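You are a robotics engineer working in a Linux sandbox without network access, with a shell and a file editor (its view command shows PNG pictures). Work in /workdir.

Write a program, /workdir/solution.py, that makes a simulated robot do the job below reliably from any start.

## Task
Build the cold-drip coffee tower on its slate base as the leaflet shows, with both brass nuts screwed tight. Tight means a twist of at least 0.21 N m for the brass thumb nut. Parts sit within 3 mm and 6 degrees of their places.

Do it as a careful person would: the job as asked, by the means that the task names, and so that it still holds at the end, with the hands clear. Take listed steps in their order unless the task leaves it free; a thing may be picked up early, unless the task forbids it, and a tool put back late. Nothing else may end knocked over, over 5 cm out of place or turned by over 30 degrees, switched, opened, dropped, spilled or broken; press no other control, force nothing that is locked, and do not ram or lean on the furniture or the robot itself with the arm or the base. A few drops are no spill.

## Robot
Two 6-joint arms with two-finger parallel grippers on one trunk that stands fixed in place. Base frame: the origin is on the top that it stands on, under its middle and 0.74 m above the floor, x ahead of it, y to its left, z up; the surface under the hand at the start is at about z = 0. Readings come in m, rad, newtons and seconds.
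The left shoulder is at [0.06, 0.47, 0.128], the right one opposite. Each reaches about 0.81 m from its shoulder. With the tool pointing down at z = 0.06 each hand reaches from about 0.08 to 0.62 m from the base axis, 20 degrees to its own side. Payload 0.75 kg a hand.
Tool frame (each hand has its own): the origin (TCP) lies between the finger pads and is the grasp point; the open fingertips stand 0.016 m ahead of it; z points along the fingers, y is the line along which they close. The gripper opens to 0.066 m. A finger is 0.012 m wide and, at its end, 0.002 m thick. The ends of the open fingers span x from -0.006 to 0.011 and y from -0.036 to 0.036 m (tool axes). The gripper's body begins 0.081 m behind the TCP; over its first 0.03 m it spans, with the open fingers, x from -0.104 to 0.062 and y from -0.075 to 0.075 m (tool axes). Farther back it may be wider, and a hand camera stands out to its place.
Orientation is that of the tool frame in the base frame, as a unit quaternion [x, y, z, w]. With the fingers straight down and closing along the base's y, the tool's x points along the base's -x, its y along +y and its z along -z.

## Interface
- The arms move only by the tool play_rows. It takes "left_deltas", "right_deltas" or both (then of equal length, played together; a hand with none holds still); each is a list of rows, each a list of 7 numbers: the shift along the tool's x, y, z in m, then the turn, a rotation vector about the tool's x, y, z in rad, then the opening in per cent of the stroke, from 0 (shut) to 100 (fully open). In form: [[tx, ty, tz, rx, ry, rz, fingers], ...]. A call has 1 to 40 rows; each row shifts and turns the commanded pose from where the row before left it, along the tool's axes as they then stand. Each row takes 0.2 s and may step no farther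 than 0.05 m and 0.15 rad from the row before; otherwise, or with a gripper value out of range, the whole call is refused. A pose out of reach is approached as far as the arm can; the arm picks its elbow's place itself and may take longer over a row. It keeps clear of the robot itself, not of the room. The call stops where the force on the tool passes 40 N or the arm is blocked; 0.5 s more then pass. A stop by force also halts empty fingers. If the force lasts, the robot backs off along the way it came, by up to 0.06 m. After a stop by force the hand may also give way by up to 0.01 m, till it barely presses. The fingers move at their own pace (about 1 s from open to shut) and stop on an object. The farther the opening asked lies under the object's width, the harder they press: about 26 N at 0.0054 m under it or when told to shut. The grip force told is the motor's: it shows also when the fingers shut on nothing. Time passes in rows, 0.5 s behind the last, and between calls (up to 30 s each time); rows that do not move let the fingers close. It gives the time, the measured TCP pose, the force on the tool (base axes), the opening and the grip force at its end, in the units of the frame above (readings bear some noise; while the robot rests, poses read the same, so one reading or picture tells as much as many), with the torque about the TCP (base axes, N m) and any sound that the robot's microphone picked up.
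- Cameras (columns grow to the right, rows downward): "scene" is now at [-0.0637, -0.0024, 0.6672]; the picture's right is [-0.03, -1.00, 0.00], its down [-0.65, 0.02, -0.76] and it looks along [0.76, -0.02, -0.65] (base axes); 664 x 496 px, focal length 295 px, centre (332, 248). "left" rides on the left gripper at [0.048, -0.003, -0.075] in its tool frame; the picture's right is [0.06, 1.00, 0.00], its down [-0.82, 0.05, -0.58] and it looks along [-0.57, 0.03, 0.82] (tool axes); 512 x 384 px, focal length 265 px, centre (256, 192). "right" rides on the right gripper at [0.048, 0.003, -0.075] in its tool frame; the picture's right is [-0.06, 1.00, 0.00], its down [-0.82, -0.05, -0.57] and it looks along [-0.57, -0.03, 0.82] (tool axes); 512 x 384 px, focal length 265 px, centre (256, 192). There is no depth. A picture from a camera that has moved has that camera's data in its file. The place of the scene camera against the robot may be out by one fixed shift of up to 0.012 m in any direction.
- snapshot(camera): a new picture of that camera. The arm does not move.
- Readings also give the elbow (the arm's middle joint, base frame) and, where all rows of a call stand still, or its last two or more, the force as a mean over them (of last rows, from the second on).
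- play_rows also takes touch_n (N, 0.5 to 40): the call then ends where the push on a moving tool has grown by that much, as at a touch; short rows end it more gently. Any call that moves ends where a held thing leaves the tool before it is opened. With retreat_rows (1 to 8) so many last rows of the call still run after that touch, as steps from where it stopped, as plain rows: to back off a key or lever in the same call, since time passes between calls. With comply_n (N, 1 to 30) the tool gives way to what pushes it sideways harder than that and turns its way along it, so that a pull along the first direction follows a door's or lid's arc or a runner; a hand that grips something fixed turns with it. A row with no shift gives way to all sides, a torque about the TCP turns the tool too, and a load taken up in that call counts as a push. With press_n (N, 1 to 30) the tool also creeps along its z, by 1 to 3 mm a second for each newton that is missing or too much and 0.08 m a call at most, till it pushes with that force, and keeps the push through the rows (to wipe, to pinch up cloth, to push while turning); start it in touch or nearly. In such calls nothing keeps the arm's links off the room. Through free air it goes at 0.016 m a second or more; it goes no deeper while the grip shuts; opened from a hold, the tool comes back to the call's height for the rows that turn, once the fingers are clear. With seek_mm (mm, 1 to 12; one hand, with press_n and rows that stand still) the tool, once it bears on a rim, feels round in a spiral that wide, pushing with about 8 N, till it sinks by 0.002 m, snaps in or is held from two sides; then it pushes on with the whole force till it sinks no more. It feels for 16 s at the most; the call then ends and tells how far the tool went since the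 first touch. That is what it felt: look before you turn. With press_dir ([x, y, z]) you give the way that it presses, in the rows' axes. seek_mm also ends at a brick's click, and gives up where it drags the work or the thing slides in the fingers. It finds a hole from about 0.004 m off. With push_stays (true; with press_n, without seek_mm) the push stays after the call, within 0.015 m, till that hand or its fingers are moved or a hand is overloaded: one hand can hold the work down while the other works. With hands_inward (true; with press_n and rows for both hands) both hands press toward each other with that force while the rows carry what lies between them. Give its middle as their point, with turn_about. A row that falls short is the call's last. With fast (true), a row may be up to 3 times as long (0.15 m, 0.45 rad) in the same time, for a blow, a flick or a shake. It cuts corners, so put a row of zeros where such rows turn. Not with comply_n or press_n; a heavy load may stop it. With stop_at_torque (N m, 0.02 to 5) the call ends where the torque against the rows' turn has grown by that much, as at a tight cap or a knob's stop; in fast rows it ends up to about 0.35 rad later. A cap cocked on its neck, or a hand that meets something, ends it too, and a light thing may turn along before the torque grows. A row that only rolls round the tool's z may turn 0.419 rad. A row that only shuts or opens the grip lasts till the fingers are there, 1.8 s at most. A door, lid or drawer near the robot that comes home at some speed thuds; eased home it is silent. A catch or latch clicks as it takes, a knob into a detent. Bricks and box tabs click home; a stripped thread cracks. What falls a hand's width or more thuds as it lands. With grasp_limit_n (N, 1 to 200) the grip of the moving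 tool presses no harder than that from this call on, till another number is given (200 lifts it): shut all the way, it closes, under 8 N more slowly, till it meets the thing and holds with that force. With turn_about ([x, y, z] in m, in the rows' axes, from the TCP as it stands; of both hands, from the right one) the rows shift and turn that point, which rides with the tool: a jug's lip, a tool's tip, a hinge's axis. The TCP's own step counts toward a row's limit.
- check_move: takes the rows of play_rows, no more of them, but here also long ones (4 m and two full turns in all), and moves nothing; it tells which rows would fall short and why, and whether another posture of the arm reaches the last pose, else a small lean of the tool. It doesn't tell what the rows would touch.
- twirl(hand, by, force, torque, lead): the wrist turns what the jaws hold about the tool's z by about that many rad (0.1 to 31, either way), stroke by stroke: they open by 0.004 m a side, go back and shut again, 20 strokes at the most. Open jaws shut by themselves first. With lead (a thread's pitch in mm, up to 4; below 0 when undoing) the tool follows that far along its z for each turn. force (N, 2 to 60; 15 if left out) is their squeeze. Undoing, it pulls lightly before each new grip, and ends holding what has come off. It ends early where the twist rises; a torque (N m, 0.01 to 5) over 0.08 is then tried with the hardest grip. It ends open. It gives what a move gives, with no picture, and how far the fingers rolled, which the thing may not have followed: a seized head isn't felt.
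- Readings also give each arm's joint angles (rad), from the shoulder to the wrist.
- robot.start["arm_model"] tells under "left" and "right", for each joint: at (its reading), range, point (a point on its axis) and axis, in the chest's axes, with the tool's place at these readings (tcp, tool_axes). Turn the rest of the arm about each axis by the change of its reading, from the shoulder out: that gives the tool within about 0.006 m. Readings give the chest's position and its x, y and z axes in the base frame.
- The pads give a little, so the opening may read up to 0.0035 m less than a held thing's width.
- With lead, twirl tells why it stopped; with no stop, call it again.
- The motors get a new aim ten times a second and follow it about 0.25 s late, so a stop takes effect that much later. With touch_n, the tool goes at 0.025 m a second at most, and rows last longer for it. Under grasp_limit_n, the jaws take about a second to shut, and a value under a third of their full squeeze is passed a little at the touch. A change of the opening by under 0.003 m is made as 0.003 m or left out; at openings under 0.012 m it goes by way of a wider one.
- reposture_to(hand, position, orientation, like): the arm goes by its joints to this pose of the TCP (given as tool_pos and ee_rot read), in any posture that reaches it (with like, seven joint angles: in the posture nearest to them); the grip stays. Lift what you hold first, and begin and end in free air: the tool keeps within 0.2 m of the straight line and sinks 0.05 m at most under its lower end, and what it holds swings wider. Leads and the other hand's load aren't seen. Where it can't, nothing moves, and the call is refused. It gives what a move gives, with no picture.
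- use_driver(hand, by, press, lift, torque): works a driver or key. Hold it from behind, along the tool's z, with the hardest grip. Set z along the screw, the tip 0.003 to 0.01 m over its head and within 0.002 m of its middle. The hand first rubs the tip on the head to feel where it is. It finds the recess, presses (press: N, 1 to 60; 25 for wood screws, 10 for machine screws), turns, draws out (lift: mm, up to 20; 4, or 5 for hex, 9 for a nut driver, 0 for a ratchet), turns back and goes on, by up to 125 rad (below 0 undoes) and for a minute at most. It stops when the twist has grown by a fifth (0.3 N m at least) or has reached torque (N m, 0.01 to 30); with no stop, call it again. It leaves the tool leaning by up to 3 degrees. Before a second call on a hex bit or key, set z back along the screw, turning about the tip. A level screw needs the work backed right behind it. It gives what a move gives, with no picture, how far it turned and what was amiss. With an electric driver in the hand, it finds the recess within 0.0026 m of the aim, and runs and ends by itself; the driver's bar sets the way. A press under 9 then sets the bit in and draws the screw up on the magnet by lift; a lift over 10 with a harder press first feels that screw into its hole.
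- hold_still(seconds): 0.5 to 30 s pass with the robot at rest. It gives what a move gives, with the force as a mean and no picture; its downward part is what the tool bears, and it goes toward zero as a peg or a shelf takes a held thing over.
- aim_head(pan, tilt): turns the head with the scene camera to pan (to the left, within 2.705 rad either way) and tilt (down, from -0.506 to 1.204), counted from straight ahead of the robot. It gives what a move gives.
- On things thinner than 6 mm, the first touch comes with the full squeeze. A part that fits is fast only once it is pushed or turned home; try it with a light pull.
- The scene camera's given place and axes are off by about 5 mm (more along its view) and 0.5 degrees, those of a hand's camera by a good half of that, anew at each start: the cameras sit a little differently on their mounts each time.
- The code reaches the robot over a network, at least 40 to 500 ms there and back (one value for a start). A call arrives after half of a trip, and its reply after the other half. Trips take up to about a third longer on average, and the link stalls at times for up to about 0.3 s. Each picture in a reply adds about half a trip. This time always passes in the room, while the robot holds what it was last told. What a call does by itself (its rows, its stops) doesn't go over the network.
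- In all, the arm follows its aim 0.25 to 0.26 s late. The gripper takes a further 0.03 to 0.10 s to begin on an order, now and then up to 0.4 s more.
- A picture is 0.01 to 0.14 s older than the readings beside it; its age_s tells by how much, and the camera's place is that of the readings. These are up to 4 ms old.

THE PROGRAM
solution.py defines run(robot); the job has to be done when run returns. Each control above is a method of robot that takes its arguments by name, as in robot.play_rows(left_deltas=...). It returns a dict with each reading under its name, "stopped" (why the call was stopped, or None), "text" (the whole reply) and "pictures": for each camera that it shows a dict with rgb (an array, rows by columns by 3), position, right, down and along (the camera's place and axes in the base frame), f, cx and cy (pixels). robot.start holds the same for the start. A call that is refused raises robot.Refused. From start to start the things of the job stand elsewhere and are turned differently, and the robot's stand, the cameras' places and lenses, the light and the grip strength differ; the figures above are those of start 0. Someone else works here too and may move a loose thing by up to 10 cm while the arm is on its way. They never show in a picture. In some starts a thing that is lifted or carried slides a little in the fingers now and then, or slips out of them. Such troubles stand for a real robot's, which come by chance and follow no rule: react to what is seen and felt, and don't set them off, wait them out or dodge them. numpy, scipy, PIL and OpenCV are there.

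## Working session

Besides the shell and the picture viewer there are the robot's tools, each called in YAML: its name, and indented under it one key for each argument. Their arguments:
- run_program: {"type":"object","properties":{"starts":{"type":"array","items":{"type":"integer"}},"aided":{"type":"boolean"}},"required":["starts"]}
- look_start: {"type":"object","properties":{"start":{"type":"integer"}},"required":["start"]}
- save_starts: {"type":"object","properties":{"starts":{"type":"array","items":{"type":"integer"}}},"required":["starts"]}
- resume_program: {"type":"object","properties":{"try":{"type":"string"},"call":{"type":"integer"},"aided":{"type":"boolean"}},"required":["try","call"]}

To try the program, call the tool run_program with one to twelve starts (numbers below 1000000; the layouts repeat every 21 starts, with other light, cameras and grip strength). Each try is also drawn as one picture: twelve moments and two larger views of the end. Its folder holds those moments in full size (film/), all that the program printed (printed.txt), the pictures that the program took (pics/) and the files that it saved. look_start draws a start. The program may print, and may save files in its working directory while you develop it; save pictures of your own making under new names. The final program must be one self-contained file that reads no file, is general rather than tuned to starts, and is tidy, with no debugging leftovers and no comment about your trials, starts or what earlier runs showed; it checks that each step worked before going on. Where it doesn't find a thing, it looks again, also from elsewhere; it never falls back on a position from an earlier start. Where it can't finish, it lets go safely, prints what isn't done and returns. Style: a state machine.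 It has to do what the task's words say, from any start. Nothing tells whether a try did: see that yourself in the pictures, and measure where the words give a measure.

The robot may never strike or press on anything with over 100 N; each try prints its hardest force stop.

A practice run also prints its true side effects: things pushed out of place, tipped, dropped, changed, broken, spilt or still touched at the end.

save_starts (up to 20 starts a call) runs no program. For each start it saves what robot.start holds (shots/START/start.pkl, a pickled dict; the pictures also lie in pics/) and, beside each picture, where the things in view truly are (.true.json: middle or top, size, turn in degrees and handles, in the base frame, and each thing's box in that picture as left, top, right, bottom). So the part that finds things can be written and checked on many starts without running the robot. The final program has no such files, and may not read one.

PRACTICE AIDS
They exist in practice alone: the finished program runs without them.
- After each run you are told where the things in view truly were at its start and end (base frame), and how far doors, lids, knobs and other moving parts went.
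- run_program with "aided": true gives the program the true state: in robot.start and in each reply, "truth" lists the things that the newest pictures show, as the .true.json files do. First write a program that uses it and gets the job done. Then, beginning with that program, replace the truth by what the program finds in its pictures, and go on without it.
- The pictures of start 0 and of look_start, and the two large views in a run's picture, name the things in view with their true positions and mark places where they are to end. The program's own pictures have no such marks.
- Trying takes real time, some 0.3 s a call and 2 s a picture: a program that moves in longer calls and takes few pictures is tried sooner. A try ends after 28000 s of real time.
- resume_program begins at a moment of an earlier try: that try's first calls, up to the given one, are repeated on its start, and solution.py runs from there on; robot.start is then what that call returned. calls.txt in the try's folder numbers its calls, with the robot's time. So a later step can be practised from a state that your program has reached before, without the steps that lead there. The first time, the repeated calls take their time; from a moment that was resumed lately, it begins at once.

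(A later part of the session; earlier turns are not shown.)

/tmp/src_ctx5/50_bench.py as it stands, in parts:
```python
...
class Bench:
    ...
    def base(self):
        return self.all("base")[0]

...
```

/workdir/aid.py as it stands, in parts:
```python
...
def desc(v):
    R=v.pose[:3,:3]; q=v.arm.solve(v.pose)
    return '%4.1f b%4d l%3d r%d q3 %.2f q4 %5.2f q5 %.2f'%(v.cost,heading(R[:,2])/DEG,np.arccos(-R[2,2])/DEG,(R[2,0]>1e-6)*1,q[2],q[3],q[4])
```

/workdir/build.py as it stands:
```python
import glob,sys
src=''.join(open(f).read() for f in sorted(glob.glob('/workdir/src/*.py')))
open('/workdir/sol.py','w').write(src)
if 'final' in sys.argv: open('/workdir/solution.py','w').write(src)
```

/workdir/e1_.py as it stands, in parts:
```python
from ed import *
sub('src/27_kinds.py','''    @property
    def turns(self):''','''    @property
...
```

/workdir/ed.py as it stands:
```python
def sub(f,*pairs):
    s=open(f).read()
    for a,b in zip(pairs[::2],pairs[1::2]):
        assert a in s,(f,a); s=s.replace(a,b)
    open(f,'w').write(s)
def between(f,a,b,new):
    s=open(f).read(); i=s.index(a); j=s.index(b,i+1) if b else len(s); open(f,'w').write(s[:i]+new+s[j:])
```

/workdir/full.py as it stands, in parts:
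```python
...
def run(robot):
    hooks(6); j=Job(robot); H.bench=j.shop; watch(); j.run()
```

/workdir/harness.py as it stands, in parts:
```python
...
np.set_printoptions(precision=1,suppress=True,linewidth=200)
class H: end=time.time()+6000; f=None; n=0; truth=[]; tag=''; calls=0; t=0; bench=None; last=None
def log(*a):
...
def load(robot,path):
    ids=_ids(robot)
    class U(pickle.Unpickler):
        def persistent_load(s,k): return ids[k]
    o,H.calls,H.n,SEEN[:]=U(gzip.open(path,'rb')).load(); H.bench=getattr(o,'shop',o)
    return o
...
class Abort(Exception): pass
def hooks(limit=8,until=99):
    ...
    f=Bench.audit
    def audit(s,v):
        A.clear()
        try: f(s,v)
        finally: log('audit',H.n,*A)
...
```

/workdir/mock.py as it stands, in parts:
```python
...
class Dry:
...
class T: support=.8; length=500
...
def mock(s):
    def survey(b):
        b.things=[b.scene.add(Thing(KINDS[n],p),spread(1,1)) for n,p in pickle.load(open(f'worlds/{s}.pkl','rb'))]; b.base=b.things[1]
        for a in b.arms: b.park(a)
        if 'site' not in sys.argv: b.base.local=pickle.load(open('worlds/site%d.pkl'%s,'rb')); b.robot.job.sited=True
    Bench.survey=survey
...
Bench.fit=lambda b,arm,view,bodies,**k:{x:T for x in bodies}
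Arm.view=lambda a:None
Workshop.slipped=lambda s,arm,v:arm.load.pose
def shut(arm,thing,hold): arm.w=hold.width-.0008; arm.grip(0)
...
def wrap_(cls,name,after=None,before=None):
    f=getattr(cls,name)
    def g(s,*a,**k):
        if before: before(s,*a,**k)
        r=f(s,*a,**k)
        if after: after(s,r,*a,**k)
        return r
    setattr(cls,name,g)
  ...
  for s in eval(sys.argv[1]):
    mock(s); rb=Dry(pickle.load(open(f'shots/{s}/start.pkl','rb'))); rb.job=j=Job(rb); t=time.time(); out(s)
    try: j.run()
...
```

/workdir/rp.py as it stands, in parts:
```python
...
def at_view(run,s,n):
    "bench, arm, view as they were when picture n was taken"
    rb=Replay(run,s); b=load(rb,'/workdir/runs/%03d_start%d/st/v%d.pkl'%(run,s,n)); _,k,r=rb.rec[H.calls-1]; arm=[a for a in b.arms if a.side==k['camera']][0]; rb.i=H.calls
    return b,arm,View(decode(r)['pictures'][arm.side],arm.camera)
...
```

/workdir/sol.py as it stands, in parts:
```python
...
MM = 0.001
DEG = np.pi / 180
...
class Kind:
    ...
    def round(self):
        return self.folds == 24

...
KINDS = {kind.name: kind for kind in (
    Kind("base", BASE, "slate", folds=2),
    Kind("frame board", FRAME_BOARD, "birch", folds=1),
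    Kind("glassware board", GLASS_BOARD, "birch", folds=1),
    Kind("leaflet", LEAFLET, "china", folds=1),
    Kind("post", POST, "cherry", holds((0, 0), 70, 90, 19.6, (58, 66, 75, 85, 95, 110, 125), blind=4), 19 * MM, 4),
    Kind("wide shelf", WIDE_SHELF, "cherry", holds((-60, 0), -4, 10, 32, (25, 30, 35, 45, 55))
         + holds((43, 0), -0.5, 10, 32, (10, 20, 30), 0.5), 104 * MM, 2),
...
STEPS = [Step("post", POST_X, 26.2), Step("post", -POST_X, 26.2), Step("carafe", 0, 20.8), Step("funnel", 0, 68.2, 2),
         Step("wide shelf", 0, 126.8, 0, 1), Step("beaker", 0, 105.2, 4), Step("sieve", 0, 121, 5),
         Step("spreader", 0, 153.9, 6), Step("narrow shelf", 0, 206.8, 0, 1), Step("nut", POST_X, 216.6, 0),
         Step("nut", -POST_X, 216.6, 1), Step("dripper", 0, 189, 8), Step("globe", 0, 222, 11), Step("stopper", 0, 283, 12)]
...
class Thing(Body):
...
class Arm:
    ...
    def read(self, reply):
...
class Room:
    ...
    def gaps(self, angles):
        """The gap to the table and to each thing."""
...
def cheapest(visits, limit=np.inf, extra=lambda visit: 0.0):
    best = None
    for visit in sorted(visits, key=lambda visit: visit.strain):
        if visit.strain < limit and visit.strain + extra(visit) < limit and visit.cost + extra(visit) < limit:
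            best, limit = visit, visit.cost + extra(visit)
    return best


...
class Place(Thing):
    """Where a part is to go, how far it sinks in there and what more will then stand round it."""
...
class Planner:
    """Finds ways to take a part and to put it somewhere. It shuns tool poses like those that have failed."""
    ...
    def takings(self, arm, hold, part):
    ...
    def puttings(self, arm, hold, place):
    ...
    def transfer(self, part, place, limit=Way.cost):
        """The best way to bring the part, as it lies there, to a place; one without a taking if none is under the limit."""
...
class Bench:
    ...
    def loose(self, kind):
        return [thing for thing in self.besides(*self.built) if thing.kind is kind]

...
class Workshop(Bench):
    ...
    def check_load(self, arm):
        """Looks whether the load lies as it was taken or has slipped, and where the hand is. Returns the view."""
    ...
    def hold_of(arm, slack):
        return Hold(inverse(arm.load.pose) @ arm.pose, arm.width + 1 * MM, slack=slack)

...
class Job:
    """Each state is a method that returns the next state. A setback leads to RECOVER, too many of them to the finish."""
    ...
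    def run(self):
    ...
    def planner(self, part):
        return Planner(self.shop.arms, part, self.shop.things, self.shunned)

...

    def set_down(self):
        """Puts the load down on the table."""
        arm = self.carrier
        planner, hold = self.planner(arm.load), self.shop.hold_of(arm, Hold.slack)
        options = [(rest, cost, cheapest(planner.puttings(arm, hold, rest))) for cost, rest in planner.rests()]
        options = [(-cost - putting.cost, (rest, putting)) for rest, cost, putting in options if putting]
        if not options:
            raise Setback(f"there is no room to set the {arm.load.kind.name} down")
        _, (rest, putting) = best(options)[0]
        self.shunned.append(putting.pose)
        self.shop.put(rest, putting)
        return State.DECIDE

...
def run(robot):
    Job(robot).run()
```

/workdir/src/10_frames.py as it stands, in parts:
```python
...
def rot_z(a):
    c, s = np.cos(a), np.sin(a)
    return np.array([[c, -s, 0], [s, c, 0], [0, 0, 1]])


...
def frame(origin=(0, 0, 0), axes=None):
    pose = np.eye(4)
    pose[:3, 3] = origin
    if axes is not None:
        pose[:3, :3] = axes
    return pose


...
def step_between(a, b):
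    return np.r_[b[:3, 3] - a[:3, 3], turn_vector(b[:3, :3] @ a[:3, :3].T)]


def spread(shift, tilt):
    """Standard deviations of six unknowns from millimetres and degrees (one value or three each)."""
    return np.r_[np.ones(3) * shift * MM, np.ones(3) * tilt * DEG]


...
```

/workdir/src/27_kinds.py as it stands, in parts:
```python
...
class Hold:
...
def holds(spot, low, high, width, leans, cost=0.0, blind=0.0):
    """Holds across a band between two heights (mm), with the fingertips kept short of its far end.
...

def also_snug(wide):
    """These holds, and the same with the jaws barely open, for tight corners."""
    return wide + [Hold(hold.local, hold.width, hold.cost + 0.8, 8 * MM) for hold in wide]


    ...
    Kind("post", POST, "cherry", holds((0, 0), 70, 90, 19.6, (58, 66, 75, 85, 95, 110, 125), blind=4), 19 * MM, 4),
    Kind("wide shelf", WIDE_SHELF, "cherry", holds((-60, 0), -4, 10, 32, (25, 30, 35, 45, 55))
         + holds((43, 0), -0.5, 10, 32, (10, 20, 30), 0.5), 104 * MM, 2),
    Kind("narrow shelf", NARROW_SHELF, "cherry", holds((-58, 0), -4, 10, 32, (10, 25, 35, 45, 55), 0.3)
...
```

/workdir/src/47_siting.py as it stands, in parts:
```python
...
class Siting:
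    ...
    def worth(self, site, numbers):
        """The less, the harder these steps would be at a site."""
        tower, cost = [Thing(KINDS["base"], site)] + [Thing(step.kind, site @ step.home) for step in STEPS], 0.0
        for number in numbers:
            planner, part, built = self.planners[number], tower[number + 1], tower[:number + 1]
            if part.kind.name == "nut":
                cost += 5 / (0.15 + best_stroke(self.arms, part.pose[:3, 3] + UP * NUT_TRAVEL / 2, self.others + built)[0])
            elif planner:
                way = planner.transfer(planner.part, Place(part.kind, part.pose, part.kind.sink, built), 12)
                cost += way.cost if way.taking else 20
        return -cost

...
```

```bash
cd /workdir && export OMP_NUM_THREADS=1 && cat > t.py <<'E'
import sys; sys.argv=sys.argv[:2]
from mock import *
def sd(j):
    arm,place=j.carrier,j.way.place
    for nm,hold in (('plan',j.way.taking.hold),('now',j.shop.hold_of(arm,j.way.taking.hold.slack))):
        vs=j.planner(arm.load).puttings(arm,hold,place)
        print('\n',nm,hold.width,hold.opening,hold.cost,step_between(hold.local,j.way.taking.hold.local)/spread(1,1),len(vs),'taking',desc(j.way.taking))
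        for v in sorted(vs,key=lambda v:(v.cost,v.strain))[:3]: print('  ',desc(v),'%.1f'%v.strain,[np.sort(r().gaps(a))[:2]*1e3 for a,(_,r) in zip(v.path,v.stages)])
    raise SystemExit
wrap_(Job,'set_down',before=sd)
for s in eval(sys.argv[1]):
    mock(s); rb=Dry(pickle.load(open(f'shots/{s}/start.pkl','rb'))); rb.job=j=Job(rb)
    try: j.run()
    except SystemExit: pass
E
python3 t.py "[3,0,9]"
```

```text
pos:r6.0 pos:r7.0 car:l4.7 fun:l5.4 wid:r11.4 
 plan 0.032 0.046 0.0 [0. 0. 0. 0. 0. 0.] 1 taking  2.2 b  24 l 30 r0 q3 1.94 q4  0.09 q5 0.36
    9.1 b   9 l 29 r0 q3 1.17 q4 -0.46 q5 1.16 5.8 [array([5.94, 7.85]), array([1.25, 3.81]), array([ 16.89, 293.88]), array([17.97, 22.42]), array([ 7.03, 14.28])]

 now 0.0322 0.0462 0.0 [-118.42    0.06  -11.48   -2.63    0.19 -179.87] 0 taking  2.2 b  24 l 30 r0 q3 1.94 q4  0.09 q5 0.36
pos:r5.1 pos:r5.0 car:l4.6 fun:l6.1 wid:r3.7 bea:l5.1 
 plan 0.057600000000000005 0.066 0.02419753086419756 [0. 0. 0. 0. 0. 0.] 8 taking  2.4 b-161 l 43 r1 q3 1.28 q4 -0.46 q5 1.78
    2.4 b -80 l 42 r1 q3 1.37 q4 -0.59 q5 0.80 0.1 [array([ 8.69, 12.21]), array([4.33, 5.42]), array([42.21, 42.21]), array([38.72, 38.72]), array([7.1, 7.1])]
    inf b -20 l 42 r1 q3 1.35 q4  0.62 q5 0.84 0.1 [array([-2.75,  8.69]), array([-9.  ,  4.33]), array([ 2.57, 45.88]), array([-5.5 , 26.66]), array([-5.5 , 20.83])]
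    inf b -95 l 42 r1 q3 1.21 q4 -0.69 q5 1.04 0.2 [array([6.02, 8.69]), array([-4.5 ,  4.33]), array([31.19, 51.51]), array([25.32, 51.51]), array([-1.5 , 15.68])]

 now 0.057800000000000004 0.066 0.0 [ -4.75   4.74   7.83   0.48   1.13 -59.82] 8 taking  2.4 b-161 l 43 r1 q3 1.28 q4 -0.46 q5 1.78
    inf b -21 l 42 r1 q3 1.37 q4  0.64 q5 0.79 0.1 [array([-3.27,  8.69]), array([-9.5,  0. ]), array([ 0.35, 42.39]), array([-6.5 , 23.17]), array([-5.75, 12.58])]
    inf b -81 l 42 r1 q3 1.38 q4 -0.64 q5 0.79 0.1 [array([8.69, 8.9 ]), array([-3.94,  3.5 ]), array([40.42, 41.86]), array([36.92, 38.26]), array([3.5 , 5.06])]
    inf b -96 l 42 r1 q3 1.21 q4 -0.72 q5 1.03 0.2 [array([2.67, 8.69]), array([-5.5 , -3.25]), array([28.33, 52.35]), array([23.59, 50.36]), array([-4.5 , 12.56])]
pos:r4.2 pos:r4.1 car:l4.6 fun:l5.5 wid:r2.9 bea:l4.9 
 plan 0.057600000000000005 0.066 0.11111111111111113 [0. 0. 0. 0. 0. 0.] 8 taking  2.8 b-153 l 49 r1 q3 1.46 q4 -0.51 q5 1.75
    1.6 b -83 l 50 r1 q3 1.40 q4 -0.84 q5 0.72 0.2 [array([ 8.69, 13.05]), array([4.4 , 8.82]), array([46.29, 46.29]), array([43.91, 43.91]), array([8.82, 8.82])]
    inf b -98 l 50 r1 q3 1.21 q4 -0.88 q5 1.01 0.2 [array([5.6 , 8.69]), array([-4. ,  4.4]), array([34.1 , 53.71]), array([29.78, 54.62]), array([-0.25, 18.  ])]
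    inf b  -8 l 50 r1 q3 1.21 q4  0.88 q5 1.00 0.2 [array([-3.87,  8.69]), array([-10.75,   4.4 ]), array([-5.25, 21.5 ]), array([2.28, 8.79]), array([-7.  , 19.25])]

 now 0.057800000000000004 0.066 0.0 [-12.88  -2.7    7.34   1.16  -1.13 150.24] 8 taking  2.8 b-153 l 49 r1 q3 1.46 q4 -0.51 q5 1.75
    inf b  -9 l 50 r1 q3 1.24 q4  0.90 q5 0.96 0.2 [array([-7.75,  8.69]), array([-11.5 ,   0.25]), array([-6.  , 19.02]), array([-0.2 ,  7.17]), array([-11.5 ,  13.09])]
    inf b -99 l 50 r1 q3 1.21 q4 -0.90 q5 1.01 0.2 [array([2.25, 8.69]), array([-5.5 , -2.91]), array([31.54, 53.14]), array([27.59, 46.27]), array([-5.25, 13.06])]
    inf b -84 l 50 r1 q3 1.40 q4 -0.88 q5 0.72 0.2 [array([ 8.69, 10.46]), array([-3.44,  7.52]), array([44.67, 46.07]), array([41.54, 42.91]), array([7.52, 8.37])]
```

```bash
cd /workdir && export OMP_NUM_THREADS=1 && cat > e.py <<'E'
from ed import *
sub('mock.py',"Arm.view=lambda a:None","Arm.view=lambda a:None\nArm.lead=lambda s,a,c:np.random.randn(6)*.001")
sub('src/47_siting.py',"cost += way.cost if way.taking else 20","cost += way.cost + 0.6 * max(0, way.cost - 7) ** 2 if way.taking else 30",
"cost += 5 / (0.15 + best_stroke","cost += 6 / (0.12 + best_stroke")
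E
python3 e.py; python3 build.py; cat h1.py; (timeout 570 python3 h1.py "[3,18,12,7,1]" site > /tmp/m0.txt 2>&1 & timeout 570 python3 h1.py "[16,6,10,13,19]" site > /tmp/m1.txt 2>&1; wait; cat /tmp/m0.txt /tmp/m1.txt)
```

```text
# offline: siting and walks: python3 h1.py "[layouts]" site
import sys,time
from mock import *
import mock as M; M.V=False
for s in eval(sys.argv[1]):
    mock(s); rb=Dry(pickle.load(open(f'shots/{s}/start.pkl','rb'))); rb.job=j=Job(rb); b=j.shop; b.survey(); t=time.time(); o=[]
    show=lambda p:'(%d %d %d)'%(*p[:2,3]*1e3,heading(p[:,0])/DEG)
    while True:
        S=j.siting=j.siting or Siting(b.arms,b.besides(b.base)); st=j.site(); o.append(show(b.base.pose)+'%.1f'%sum(S.worth(b.base.pose,n) for n,_ in S.ROUNDS))
        if st is not State.HAUL: break
        o.append('%s%d g%d'%(j.leg[0].arm.side[0],len(j.leg[1])*4,1e3*min(map(S.gap,tow(b.base.pose,j.leg[1])[1:]))))
        j.haul(); j.search()
    pickle.dump(b.base.pose,open('worlds/site%d.pkl'%s,'wb'))
    print('\n',s,*o,'best',show(S.sites[0][1]),'%.1f'%S.sites[0][0],'%.0fs'%(time.time()-t))
leg leg leg leg leg leg (l78) (r126) 
 3 (587 32 -20)-214.5 l76 g28 (525 20 -8)-102.4 l76 g29 (467 27 -6)-103.1 l68 g11 (428 -4 5)-49.4 l24 g10 (443 -1 6)-65.6 l24 g10 (427 6 8)-47.6 l32 g12 (449 0 12)-42.5 best (430 0 12) -40.1 92s
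leg leg (l96) (l126) 
 18 (555 -52 -20)-93.8 l112 g27 (448 -41 -10)-86.8 r84 g16 (411 0 11)-33.7 best (410 0 20) -33.1 71s
leg (l140) (r102) 
 12 (501 50 114)-129.1 r92 g18 (444 47 88)-37.8 best (410 14 12) -36.2 66s
leg leg (l84) (r138) 
 7 (503 -29 -15)-89.2 r84 g23 (432 -40 -8)-35.3 r72 g15 (430 -2 9)-32.3 best (430 0 12) -32.1 72s
leg leg leg (l90) (r138) 
 1 (509 0 117)-141.2 r80 g16 (458 2 93)-66.3 r104 g21 (511 -49 66)-47.2 r124 g22 (448 -3 29)-40.4 best (450 0 29) -41.5 66s
leg (l96) (r140) 
 16 (534 -29 29)-44.0 r132 g-1 (442 -26 61)-38.0 best (450 -30 68) -36.1 47s
leg (l126) (r114) 
 6 (503 36 106)-113.3 l84 g28 (457 20 83)-35.0 best (410 0 12) -33.5 47s
(l108) (r108) 
 10 (496 2 76)-38.8 best (430 0 20) -37.3 41s
leg leg (l78) (r126) 
 13 (576 0 -7)-191.7 l96 g26 (491 -10 2)-45.1 r56 g20 (448 0 11)-35.1 best (470 14 76) -34.7 57s
leg (r108) (r140) 
 19 (485 -42 -18)-88.9 r88 g16 (418 -60 -3)-36.6 best (410 -15 20) -34.8 67s
```

```bash
cd /workdir && export OMP_NUM_THREADS=1 && cat > e.py <<'E'
from ed import *
sub('src/27_kinds.py','def also_snug','''def rim_holds(radius, width, cost):
    """Holds on the wall of a shelf's middle hole, one finger in it."""
    return [Hold(frame(axes=rot_z(angle * DEG)) @ hold.local, hold.width, hold.cost, 18 * MM)
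            for side, angle in product((1, -1), (-42, -20, 0, 20, 42))
            for hold in holds((0, side * radius), -4, 10, width, (20, 35, 48), cost, 1.0)]


def also_snug''','(10, 20, 30), 0.5), 104 * MM','(10, 20, 30), 0.5) + rim_holds(28.6, 9, 2.5), 104 * MM')
E
python3 e.py; python3 build.py; (timeout 570 python3 h1.py "[3,0,9]" site > /tmp/m0.txt 2>&1 & timeout 570 python3 mock.py "[3,1,16,18,19,0,9,14]" v > /tmp/m1.txt 2>&1; wait; cat /tmp/m0.txt; grep -A1 "wid:\|<" /tmp/m1.txt)
```

```text
leg leg leg (l78) (r138) 
 3 (587 32 -20)-214.5 l76 g28 (521 18 -9)-102.1 l72 g29 (456 31 -7)-91.3 l68 g11 (431 -9 8)-40.1 best (430 0 12) -40.1 73s
leg leg (l90) (r138) 
 0 (469 -29 -33)-138.9 r76 g24 (430 -63 -15)-36.0 r100 g20 (426 3 14)-32.5 best (430 0 12) -32.7 71s
leg (l72) (r138) 
 9 (493 -20 18)-36.1 l72 g38 (435 -11 10)-31.0 best (410 0 12) -30.1 50s
wid:r7.6  2.2 b  24 l 30 r0 q3 1.94 q4  0.09 q5 0.36 [0.45 0.   0.13]
     put  5.3 b  12 l 29 r0 q3 1.22 q4 -0.44 q5 1.10
--
<The tower is built.>
base [0.45 0.  ] 12 sim 1561s cpu 26s
--
wid:r5.1  2.6 b  12 l 30 r0 q3 2.18 q4 -0.26 q5 0.29 [ 0.45 -0.    0.13]
     put  2.7 b  29 l 30 r0 q3 1.41 q4 -0.30 q5 0.89
--
<The tower is built.>
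base [ 0.45 -0.  ] 30 sim 1487s cpu 31s
--
wid:r2.9  1.9 b   0 l 34 r0 q3 2.00 q4 -0.82 q5 0.43 [ 0.44 -0.03  0.13]
     put  0.9 b  61 l 35 r0 q3 1.65 q4  0.29 q5 0.67
--
<The tower is built.>
base [ 0.44 -0.03] 61 sim 1559s cpu 37s
--
wid:r4.4  3.0 b   7 l 35 r0 q3 2.18 q4 -0.79 q5 0.25 [0.41 0.   0.13]
     put  1.4 b  11 l 35 r0 q3 1.38 q4 -0.58 q5 1.05
--
<The tower is built.>
base [0.41 0.  ] 11 sim 1610s cpu 36s
--
wid:r6.4  3.4 b  17 l 30 r0 q3 2.33 q4 -0.25 q5 0.23 [ 0.42 -0.06  0.13]
     put  2.8 b  -3 l 29 r0 q3 1.39 q4 -0.52 q5 1.19
--
<The tower is built.>
base [ 0.42 -0.06] -4 sim 1505s cpu 25s
--
wid:r3.6  2.5 b   4 l 35 r0 q3 2.30 q4 -1.03 q5 0.34 [0.43 0.   0.13]
     put  1.1 b  14 l 34 r0 q3 1.38 q4 -0.56 q5 1.00
--
<The tower is built.>
base [0.43 0.  ] 15 sim 1525s cpu 23s
--
wid:r2.9  1.7 b  -5 l 34 r0 q3 2.12 q4 -0.92 q5 0.48 [ 0.43 -0.02  0.13]
     put  1.2 b   6 l 35 r0 q3 1.36 q4 -0.59 q5 1.08
--
<The tower is built.>
base [ 0.43 -0.02] 7 sim 1514s cpu 25s
--
wid:r3.3  2.5 b   7 l 35 r0 q3 2.21 q4 -0.98 q5 0.34 [ 0.45 -0.03  0.13]
     put  0.8 b  25 l 35 r0 q3 1.57 q4 -0.45 q5 0.79
--
<The tower is built.>
base [ 0.45 -0.03] 26 sim 1553s cpu 22s
```

```bash
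cd /workdir && export OMP_NUM_THREADS=1 && cat > t.py <<'E'
import sys; sys.argv=sys.argv[:2]
from mock import *
k=KINDS['wide shelf']; allh=k.holds
for s in eval(sys.argv[1]):
    mock(s); rb=Dry(pickle.load(open(f'shots/{s}/start.pkl','rb'))); rb.job=j=Job(rb); b=j.shop; b.survey()
    part=b.loose(k)[0]
    for x,y,yaw in ((.45,0,6),(.45,0,12),(.47,0,20),(.5,0,30),(.5,0,76)):
        site=frame((x,y,0),rot_z(yaw*DEG)); tower=[Thing(KINDS['base'],site)]+[Thing(t.kind,site@t.home) for t in STEPS[:4]]
        o=[]
        for hs in ([h for h in allh if h.width>.02],[h for h in allh if h.width<.02]):
            k.holds=hs; pl=Place(k,site@STEPS[4].home,k.sink,tower); P=Planner(b.arms,part,[t for t in b.things if t.kind.name not in('base','post')]); w=P.transfer(part,pl)
            o.append('%.1f %s | %s'%(w.cost,desc(w.taking),desc(cheapest(P.puttings(w.taking.arm,w.taking.hold,pl)))) if w.taking else '-')
        print(s,x,yaw,*o,sep='  ')
E
python3 t.py "[3,19]"
```

```text
3  0.45  6  -  -
3  0.45  12  7.6  2.2 b  24 l 30 r0 q3 1.94 q4  0.09 q5 0.36 |  5.3 b  12 l 29 r0 q3 1.22 q4 -0.44 q5 1.11  -
3  0.47  20  6.7  2.2 b  24 l 30 r0 q3 1.94 q4  0.09 q5 0.36 |  4.4 b  19 l 29 r0 q3 1.25 q4 -0.37 q5 1.01  -
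3  0.5  30  5.4  2.2 b  24 l 30 r0 q3 1.94 q4  0.09 q5 0.36 |  3.2 b  29 l 29 r0 q3 1.23 q4 -0.24 q5 0.94  -
3  0.5  76  9.8  2.2 b  24 l 30 r0 q3 1.94 q4  0.09 q5 0.36 |  7.6 b  76 l 29 r0 q3 1.12 q4  0.36 q5 1.06  -
19  0.45  6  -  -
19  0.45  12  7.9  3.4 b  17 l 30 r0 q3 2.33 q4 -0.25 q5 0.23 |  4.5 b  12 l 29 r0 q3 1.22 q4 -0.44 q5 1.11  -
19  0.47  20  6.7  3.4 b  17 l 30 r0 q3 2.33 q4 -0.25 q5 0.23 |  3.3 b  19 l 29 r0 q3 1.25 q4 -0.37 q5 1.01  -
19  0.5  30  6.5  3.4 b  17 l 30 r0 q3 2.33 q4 -0.25 q5 0.23 |  3.2 b  29 l 29 r0 q3 1.23 q4 -0.24 q5 0.94  -
19  0.5  76  11.0  3.4 b  17 l 30 r0 q3 2.33 q4 -0.25 q5 0.23 |  7.5 b  76 l 29 r0 q3 1.12 q4  0.36 q5 1.06  -
```

```bash
cd /workdir && export OMP_NUM_THREADS=1 && cat > t.py <<'E'
import sys; sys.argv=sys.argv[:2]
from mock import *
k=KINDS['wide shelf']; allh=k.holds
for s in eval(sys.argv[1]):
    mock(s); rb=Dry(pickle.load(open(f'shots/{s}/start.pkl','rb'))); rb.job=j=Job(rb); b=j.shop; b.survey()
    part=b.loose(k)[0]
    for x,y,yaw in ((.45,0,6),):
        site=frame((x,y,0),rot_z(yaw*DEG)); tower=[Thing(KINDS['base'],site)]+[Thing(t.kind,site@t.home) for t in STEPS[:4]]
        pl=Place(k,site@STEPS[4].home,k.sink,tower); P=Planner(b.arms,part,[t for t in b.things if t.kind.name not in('base','post')])
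        for h in allh:
            t=cheapest(P.takings(b.arms[1],h,part)); ps=P.puttings(b.arms[1],h,pl); p=cheapest(ps)
            if p or ps and h.width<.02: print(h.local[:3,3]*1e3,t and desc(t),'|',len(ps),p and desc(p), '' if p else [round(r().gaps(a).min()*1e3) for a,(_,r) in zip(ps[0].path,ps[0].stages)])
E
python3 t.py "[3]"
```

```text
[-62.13   0.    15.87] None | 1  3.1 b   6 l 35 r0 q3 1.20 q4 -0.57 q5 1.13 
[-3.94 28.6  14.87] None | 1 None [-17, -18, 14, -9, -15]
[-7.95 28.6  10.42] None | 1 None [-15, -16, 12, -9, -12]
[-11.78  26.15  15.87]  4.9 b  44 l 34 r0 q3 1.76 q4  0.60 q5 0.44 | 1 None [-12, -12, -2, 1, -2]
[-16.4   24.47  12.43]  4.8 b  44 l 34 r1 q3 1.78 q4  0.63 q5 0.43 | 1 None [-7, -11, 1, 1, -3]
[-13.48  25.53  14.87]  5.5 b  44 l 47 r0 q3 1.91 q4  1.53 q5 0.35 | 1 None [6, -13, 33, 1, -3]
[-17.25  24.16  10.42] 13.0 b  44 l 47 r1 q3 1.93 q4  1.58 q5 0.36 | 1 None [8, -11, 30, -8, -4]
[-20.72  19.83  15.87]  4.8 b  66 l 34 r0 q3 1.66 q4  0.74 q5 0.73 | 1 None [8, -11, 93, -7, 0]
[-22.06  18.62  14.87]  5.1 b  66 l 47 r0 q3 1.77 q4  1.19 q5 0.73 | 1 None [8, -10, 59, -7, -4]
[-25.05  15.93  10.42] None | 1 None [8, -11, 59, -7, -5]
[ -2.13 -28.6   15.87]  4.9 b  24 l 35 r0 q3 1.73 q4  0.21 q5 0.34 | 1 None [4, -12, -2, -5, 1]
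[ -7.05 -28.6   12.43]  5.1 b  24 l 35 r1 q3 1.76 q4  0.23 q5 0.32 | 1 None [5, -13, 1, -8, -2]
[ -3.94 -28.6   14.87] None | 1 None [6, -11, 28, -9, -7]
[ -7.95 -28.6   10.42] None | 1 None [8, -12, 29, -9, -7]
[  7.78 -27.6   15.87]  4.3 b  44 l 34 r0 q3 1.62 q4  0.61 q5 0.54 | 1 None [8, -10, 92, 7, 1]
[  3.16 -29.29  12.43]  4.3 b  44 l 34 r1 q3 1.64 q4  0.63 q5 0.53 | 1 None [8, -9, 88, 8, 1]
[  6.08 -28.22  14.87]  4.8 b  44 l 47 r0 q3 1.78 q4  1.33 q5 0.45 | 1 None [8, -11, 58, 8, -2]
[  2.31 -29.6   10.42] None | 1 None [8, -10, 54, 6, -4]
[ 17.55 -22.68  15.87]  4.7 b  66 l 34 r0 q3 1.41 q4  0.68 q5 0.85 | 1 None [8, -13, 153, 25, 6]
[ 16.21 -23.89  14.87]  4.6 b  66 l 47 r0 q3 1.53 q4  1.07 q5 0.82 | 1 None [8, -12, 112, 28, 5]
```

```bash
cd /workdir && export OMP_NUM_THREADS=1 && cat > e.py <<'E'
from ed import *
between('src/27_kinds.py','def rim_holds','def also_snug','')
sub('src/27_kinds.py',' + rim_holds(28.6, 9, 2.5)','','(25, 30, 35, 45, 55))\n','(25, 29, 32, 36, 40, 46, 55))\n')
sub('harness.py','time.time()+6000','time.time()+7500')
sub('full.py','hooks(6)','hooks(7)')
E
python3 e.py; python3 build.py; timeout 300 python3 mock.py "[3]" site | tail -3; cp full.py solution.py
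cat > t.py <<'E'
from rp import *
os.chdir('/tmp/rp'); hooks()
# smoke test of the perception paths on recorded views
for n in (77,78,93,94):
    b,arm,v=at_view(27,4,n); arm.view=lambda:v; arm.press=0
    for t in b.things: t.solid=t.kind.solid
    v=b.check_load(arm); b.audit(v,b.base.centre)
H.f.flush(); print(open('log.txt').read())
E
python3 t.py | cut -c1-200; df -h /workdir | tail -1
```

```text
     put  0.6 b -67 l 49 r1 q3 1.10 q4 -0.37 q5 0.91
<The tower is built.>
base [ 0.43 -0.  ] 7 sim 1635s cpu 64s
/dev/vda        252G  3.2G   78G   4% /
Traceback (most recent call last):
  File "/workdir/t.py", line 7, in <module>
    v=b.check_load(arm); b.audit(v,b.base.centre)
  File "/workdir/sol.py", line 1961, in check_load
    for handicap, passes, pose in ((0, 1, arm.pose @ frame(PAD) @ part.local), (0.04, 2, self.slipped(arm, view))):
                                                                  ^^^^^^^^^^
AttributeError: 'NoneType' object has no attribute 'local'
```

```bash
cd /workdir && export OMP_NUM_THREADS=1 && sed -i 's/(77,78,93,94)/(80,81,93,94,95)/' t.py && python3 t.py | cut -c1-200
```

```text
Traceback (most recent call last):
  File "/workdir/t.py", line 7, in <module>
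    v=b.check_load(arm); b.audit(v,b.base.centre)
                         ~~~~~~~^^^^^^^^^^^^^^^^^
TypeError: hooks.<locals>.audit() takes 2 positional arguments but 3 were given
```

```bash
cd /workdir && export OMP_NUM_THREADS=1 && sed -i 's/def audit(s,v):/def audit(s,v,p):/; s/try: f(s,v)/try: f(s,v,p)/' harness.py && python3 t.py | cut -c1-200; cat > t2_.py <<'E'
# mock run with the harness hooks on
import sys; sys.argv=['x','[0]','site']
import mock as M, harness as Hn, os, pickle
from sol import *
M.V=False; M.mock(9); rb=M.Dry(pickle.load(open('shots/9/start.pkl','rb'))); rb.r['left_finger_force']=rb.r['right_finger_force']=0
Hn.dump=lambda *a:None; Hn.H.f=open('/tmp/rp/log2.txt','w'); Hn.hooks(7); rb.job=j=Job(rb); Hn.H.bench=j.shop; j.run()
E
python3 t2_.py; tail -3 /tmp/rp/log2.txt | cut -c1-200
```

```text
 327 fit 80 sup 0.67 len 498 | 0.67 spreader tilt 0.5 err [-0.5  0.3 -0.2] ttilt 1 grasp [ 0.2 -0.1 -1.   0.2  0.7 -0. ]
 327 fit 80 sup 0.68 len 504 | 0.68 spreader tilt 0.5 err [-1.5  1.   0.2] ttilt 1 grasp [ 0.1 -0.3 -0.2  0.2  0.2 -0.1]
 327 fit 80 sup 0.68 len 504 | 0.68 spreader tilt 0.5 err [-1.8  1.   0.2] ttilt 1 grasp [ 0.1 -0.1 -0.2  0.   0.1 -0.1]
 327 fit 80 sup 0.81 len 419
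 327 fit 80 sup 0.68 len 1703
 327 fit 80 sup 0.83 len 1735
 327 fit 80 sup 0.61 len 1782
 327 fit 80 sup 0.72 len 1710
 327 fit 80 sup 0.83 len 1730
 327 fit 80 sup 0.83 len 1729
 327 audit 80
 329 fit 81 sup 0.62 len 498 | 0.62 spreader tilt 0.7 err [-0.3  0.4 -0.2] ttilt 1 grasp [ 0.1 -0.1 -1.1  0.   0.7 -0. ]
 329 fit 81 sup 0.62 len 498 | 0.62 spreader tilt 0.7 err [-0.7  0.7 -0. ] ttilt 1 grasp [-0.2 -0.   0.3 -0.1  0.   0.1]
 329 fit 81 sup 0.62 len 499 | 0.62 spreader tilt 0.6 err [-0.6  0.7 -0. ] ttilt 1 grasp [-0.   0.   0.1  0.  -0.   0. ]
 329 fit 81 sup 0.83 len 419
 329 fit 81 sup 0.70 len 1628
 329 fit 81 sup 0.84 len 1672
 329 fit 81 sup 0.67 len 1533
 329 fit 81 sup 0.70 len 1731
 329 fit 81 sup 0.84 len 1667
 329 fit 81 sup 0.39 len 1537
 329 audit 81
 395 fit 93 sup 0.66 len 309 | 0.66 nut tilt 0.8 err [-1.6  1.3  0.9] ttilt 1 grasp [ 0.5 -0.3 -1.   0.4 -0.8 -0.2]
 395 fit 93 sup 0.69 len 293 | 0.69 nut tilt 0.4 err [-2.2  2.   1.2] ttilt 1 grasp [-0.1  0.1  0.1  0.9 -0.3 -0.5]
 395 fit 93 sup 0.67 len 311 | 0.67 nut tilt 0.6 err [-2.1  1.8  1.1] ttilt 1 grasp [-0.1 -0.1  0.2  0.2  0.  -0.1]
 395 fit 93 sup 0.72 len 434
 395 fit 93 sup 0.85 len 1263
 395 audit 93
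 397 fit 94 sup 0.68 len 281 | 0.68 nut tilt 0.6 err [-1.7  1.7  1.3] ttilt 2 grasp [ 0.7 -0.2 -1.8 -0.7 -0.6  0.4]
 397 fit 94 sup 0.63 len 253 | 0.63 nut tilt 5.1 err [ 3.3 -3.2 -2.1] ttilt 2 grasp [-0.3 -0.  -0.1  0.7  1.  -0.4]
 397 fit 94 sup 0.63 len 253 | 0.63 nut tilt 5.3 err [ 3.2 -3.1 -2.1] ttilt 2 grasp [ 0.   0.  -0.1  0.2  0.1 -0.1]
 397 fit 94 sup 0.77 len 431
 397 fit 94 sup 0.79 len 1345
 397 audit 94
 408 fit 95 sup 0.66 len 292 | 0.66 nut tilt 0.7 err [-1.1  1.4  0.9] ttilt 1 grasp [ 0.4 -0.3 -1.1 -0.5 -1.   0.2]
 408 fit 95 sup 0.65 len 277 | 0.65 nut tilt 1.0 err [-0.3  0.9  0.6] ttilt 1 grasp [ 0.8  0.1 -2.2 -0.   3.4  0. ]
 408 fit 95 sup 0.66 len 291 | 0.66 nut tilt 0.5 err [-1.2  1.5  0.9] ttilt 1 grasp [ 0.5 -0.1 -0.9  0.1  0.6 -0. ]
 408 fit 95 sup 0.75 len 434
 408 fit 95 sup 0.77 len 1465
 408 audit 95

   0 ===== SITE post pic 0 t 0 cpu 0
   0 ===== HAUL post pic 0 t 0 cpu 43
   0 LEG left [431.2 -41.1] [367.3 -18.5] base [493. -21.] 18Traceback (most recent call last):
  File "/workdir/t2_.py", line 6, in <module>
    Hn.dump=lambda *a:None; Hn.H.f=open('/tmp/rp/log2.txt','w'); Hn.hooks(7); rb.job=j=Job(rb); Hn.H.bench=j.shop; j.run()
                                                                                                                   ~~~~~^^
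  File "/workdir/sol.py", line 2180, in run
    state = getattr(self, state.name.lower())()
  File "/workdir/harness.py", line 61, in g
    r=f(s,*a,**k)
  File "/workdir/sol.py", line 2241, in haul
    self.shop.drag(*self.leg)
    ~~~~~~~~~~~~~~^^^^^^^^^^^
  File "/workdir/mock.py", line 52, in g
    r=f(s,*a,**k)
  File "/workdir/sol.py", line 2063, in drag
    self.approach(self.base, visit)
    ~~~~~~~~~~~~~^^^^^^^^^^^^^^^^^^
  File "/workdir/sol.py", line 1925, in approach
    self.register(arm, view, thing)
    ~~~~~~~~~~~~~^^^^^^^^^^^^^^^^^^
  File "/workdir/sol.py", line 1781, in register
    self.fit(arm, view, list(arm.fingers.values()))
    ~~~~~~~~^^^^^^^^^^^^^^^^^^^^^^^^^^^^^^^^^^^^^^^
  File "/workdir/harness.py", line 62, in g
    if after: after(s,r,*a,**k)
              ~~~~~^^^^^^^^^^^^
  File "/workdir/harness.py", line 66, in after_fit
    overlay(view,r.values()); main=[b for b in bodies if hasattr(b,'kind') and (len(bodies)<3 or b.kind.name=='base') and r[b].length>20]
    ~~~~~~~^^^^^^^^^^^^^^^^^
  File "/workdir/harness.py", line 52, in overlay
    if not hasattr(view,'m'): view.m=np.ascontiguousarray((255*(view.rgb/255.)**.7).astype(np.uint8)); view.n=H.n; cv2.putText(view.m,'%d %s'%(H.n,H.tag),(3,14),0,0.5,(255,255,0),1)
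                                                                ^^^^^^^^
AttributeError: 'NoneType' object has no attribute 'rgb'
```

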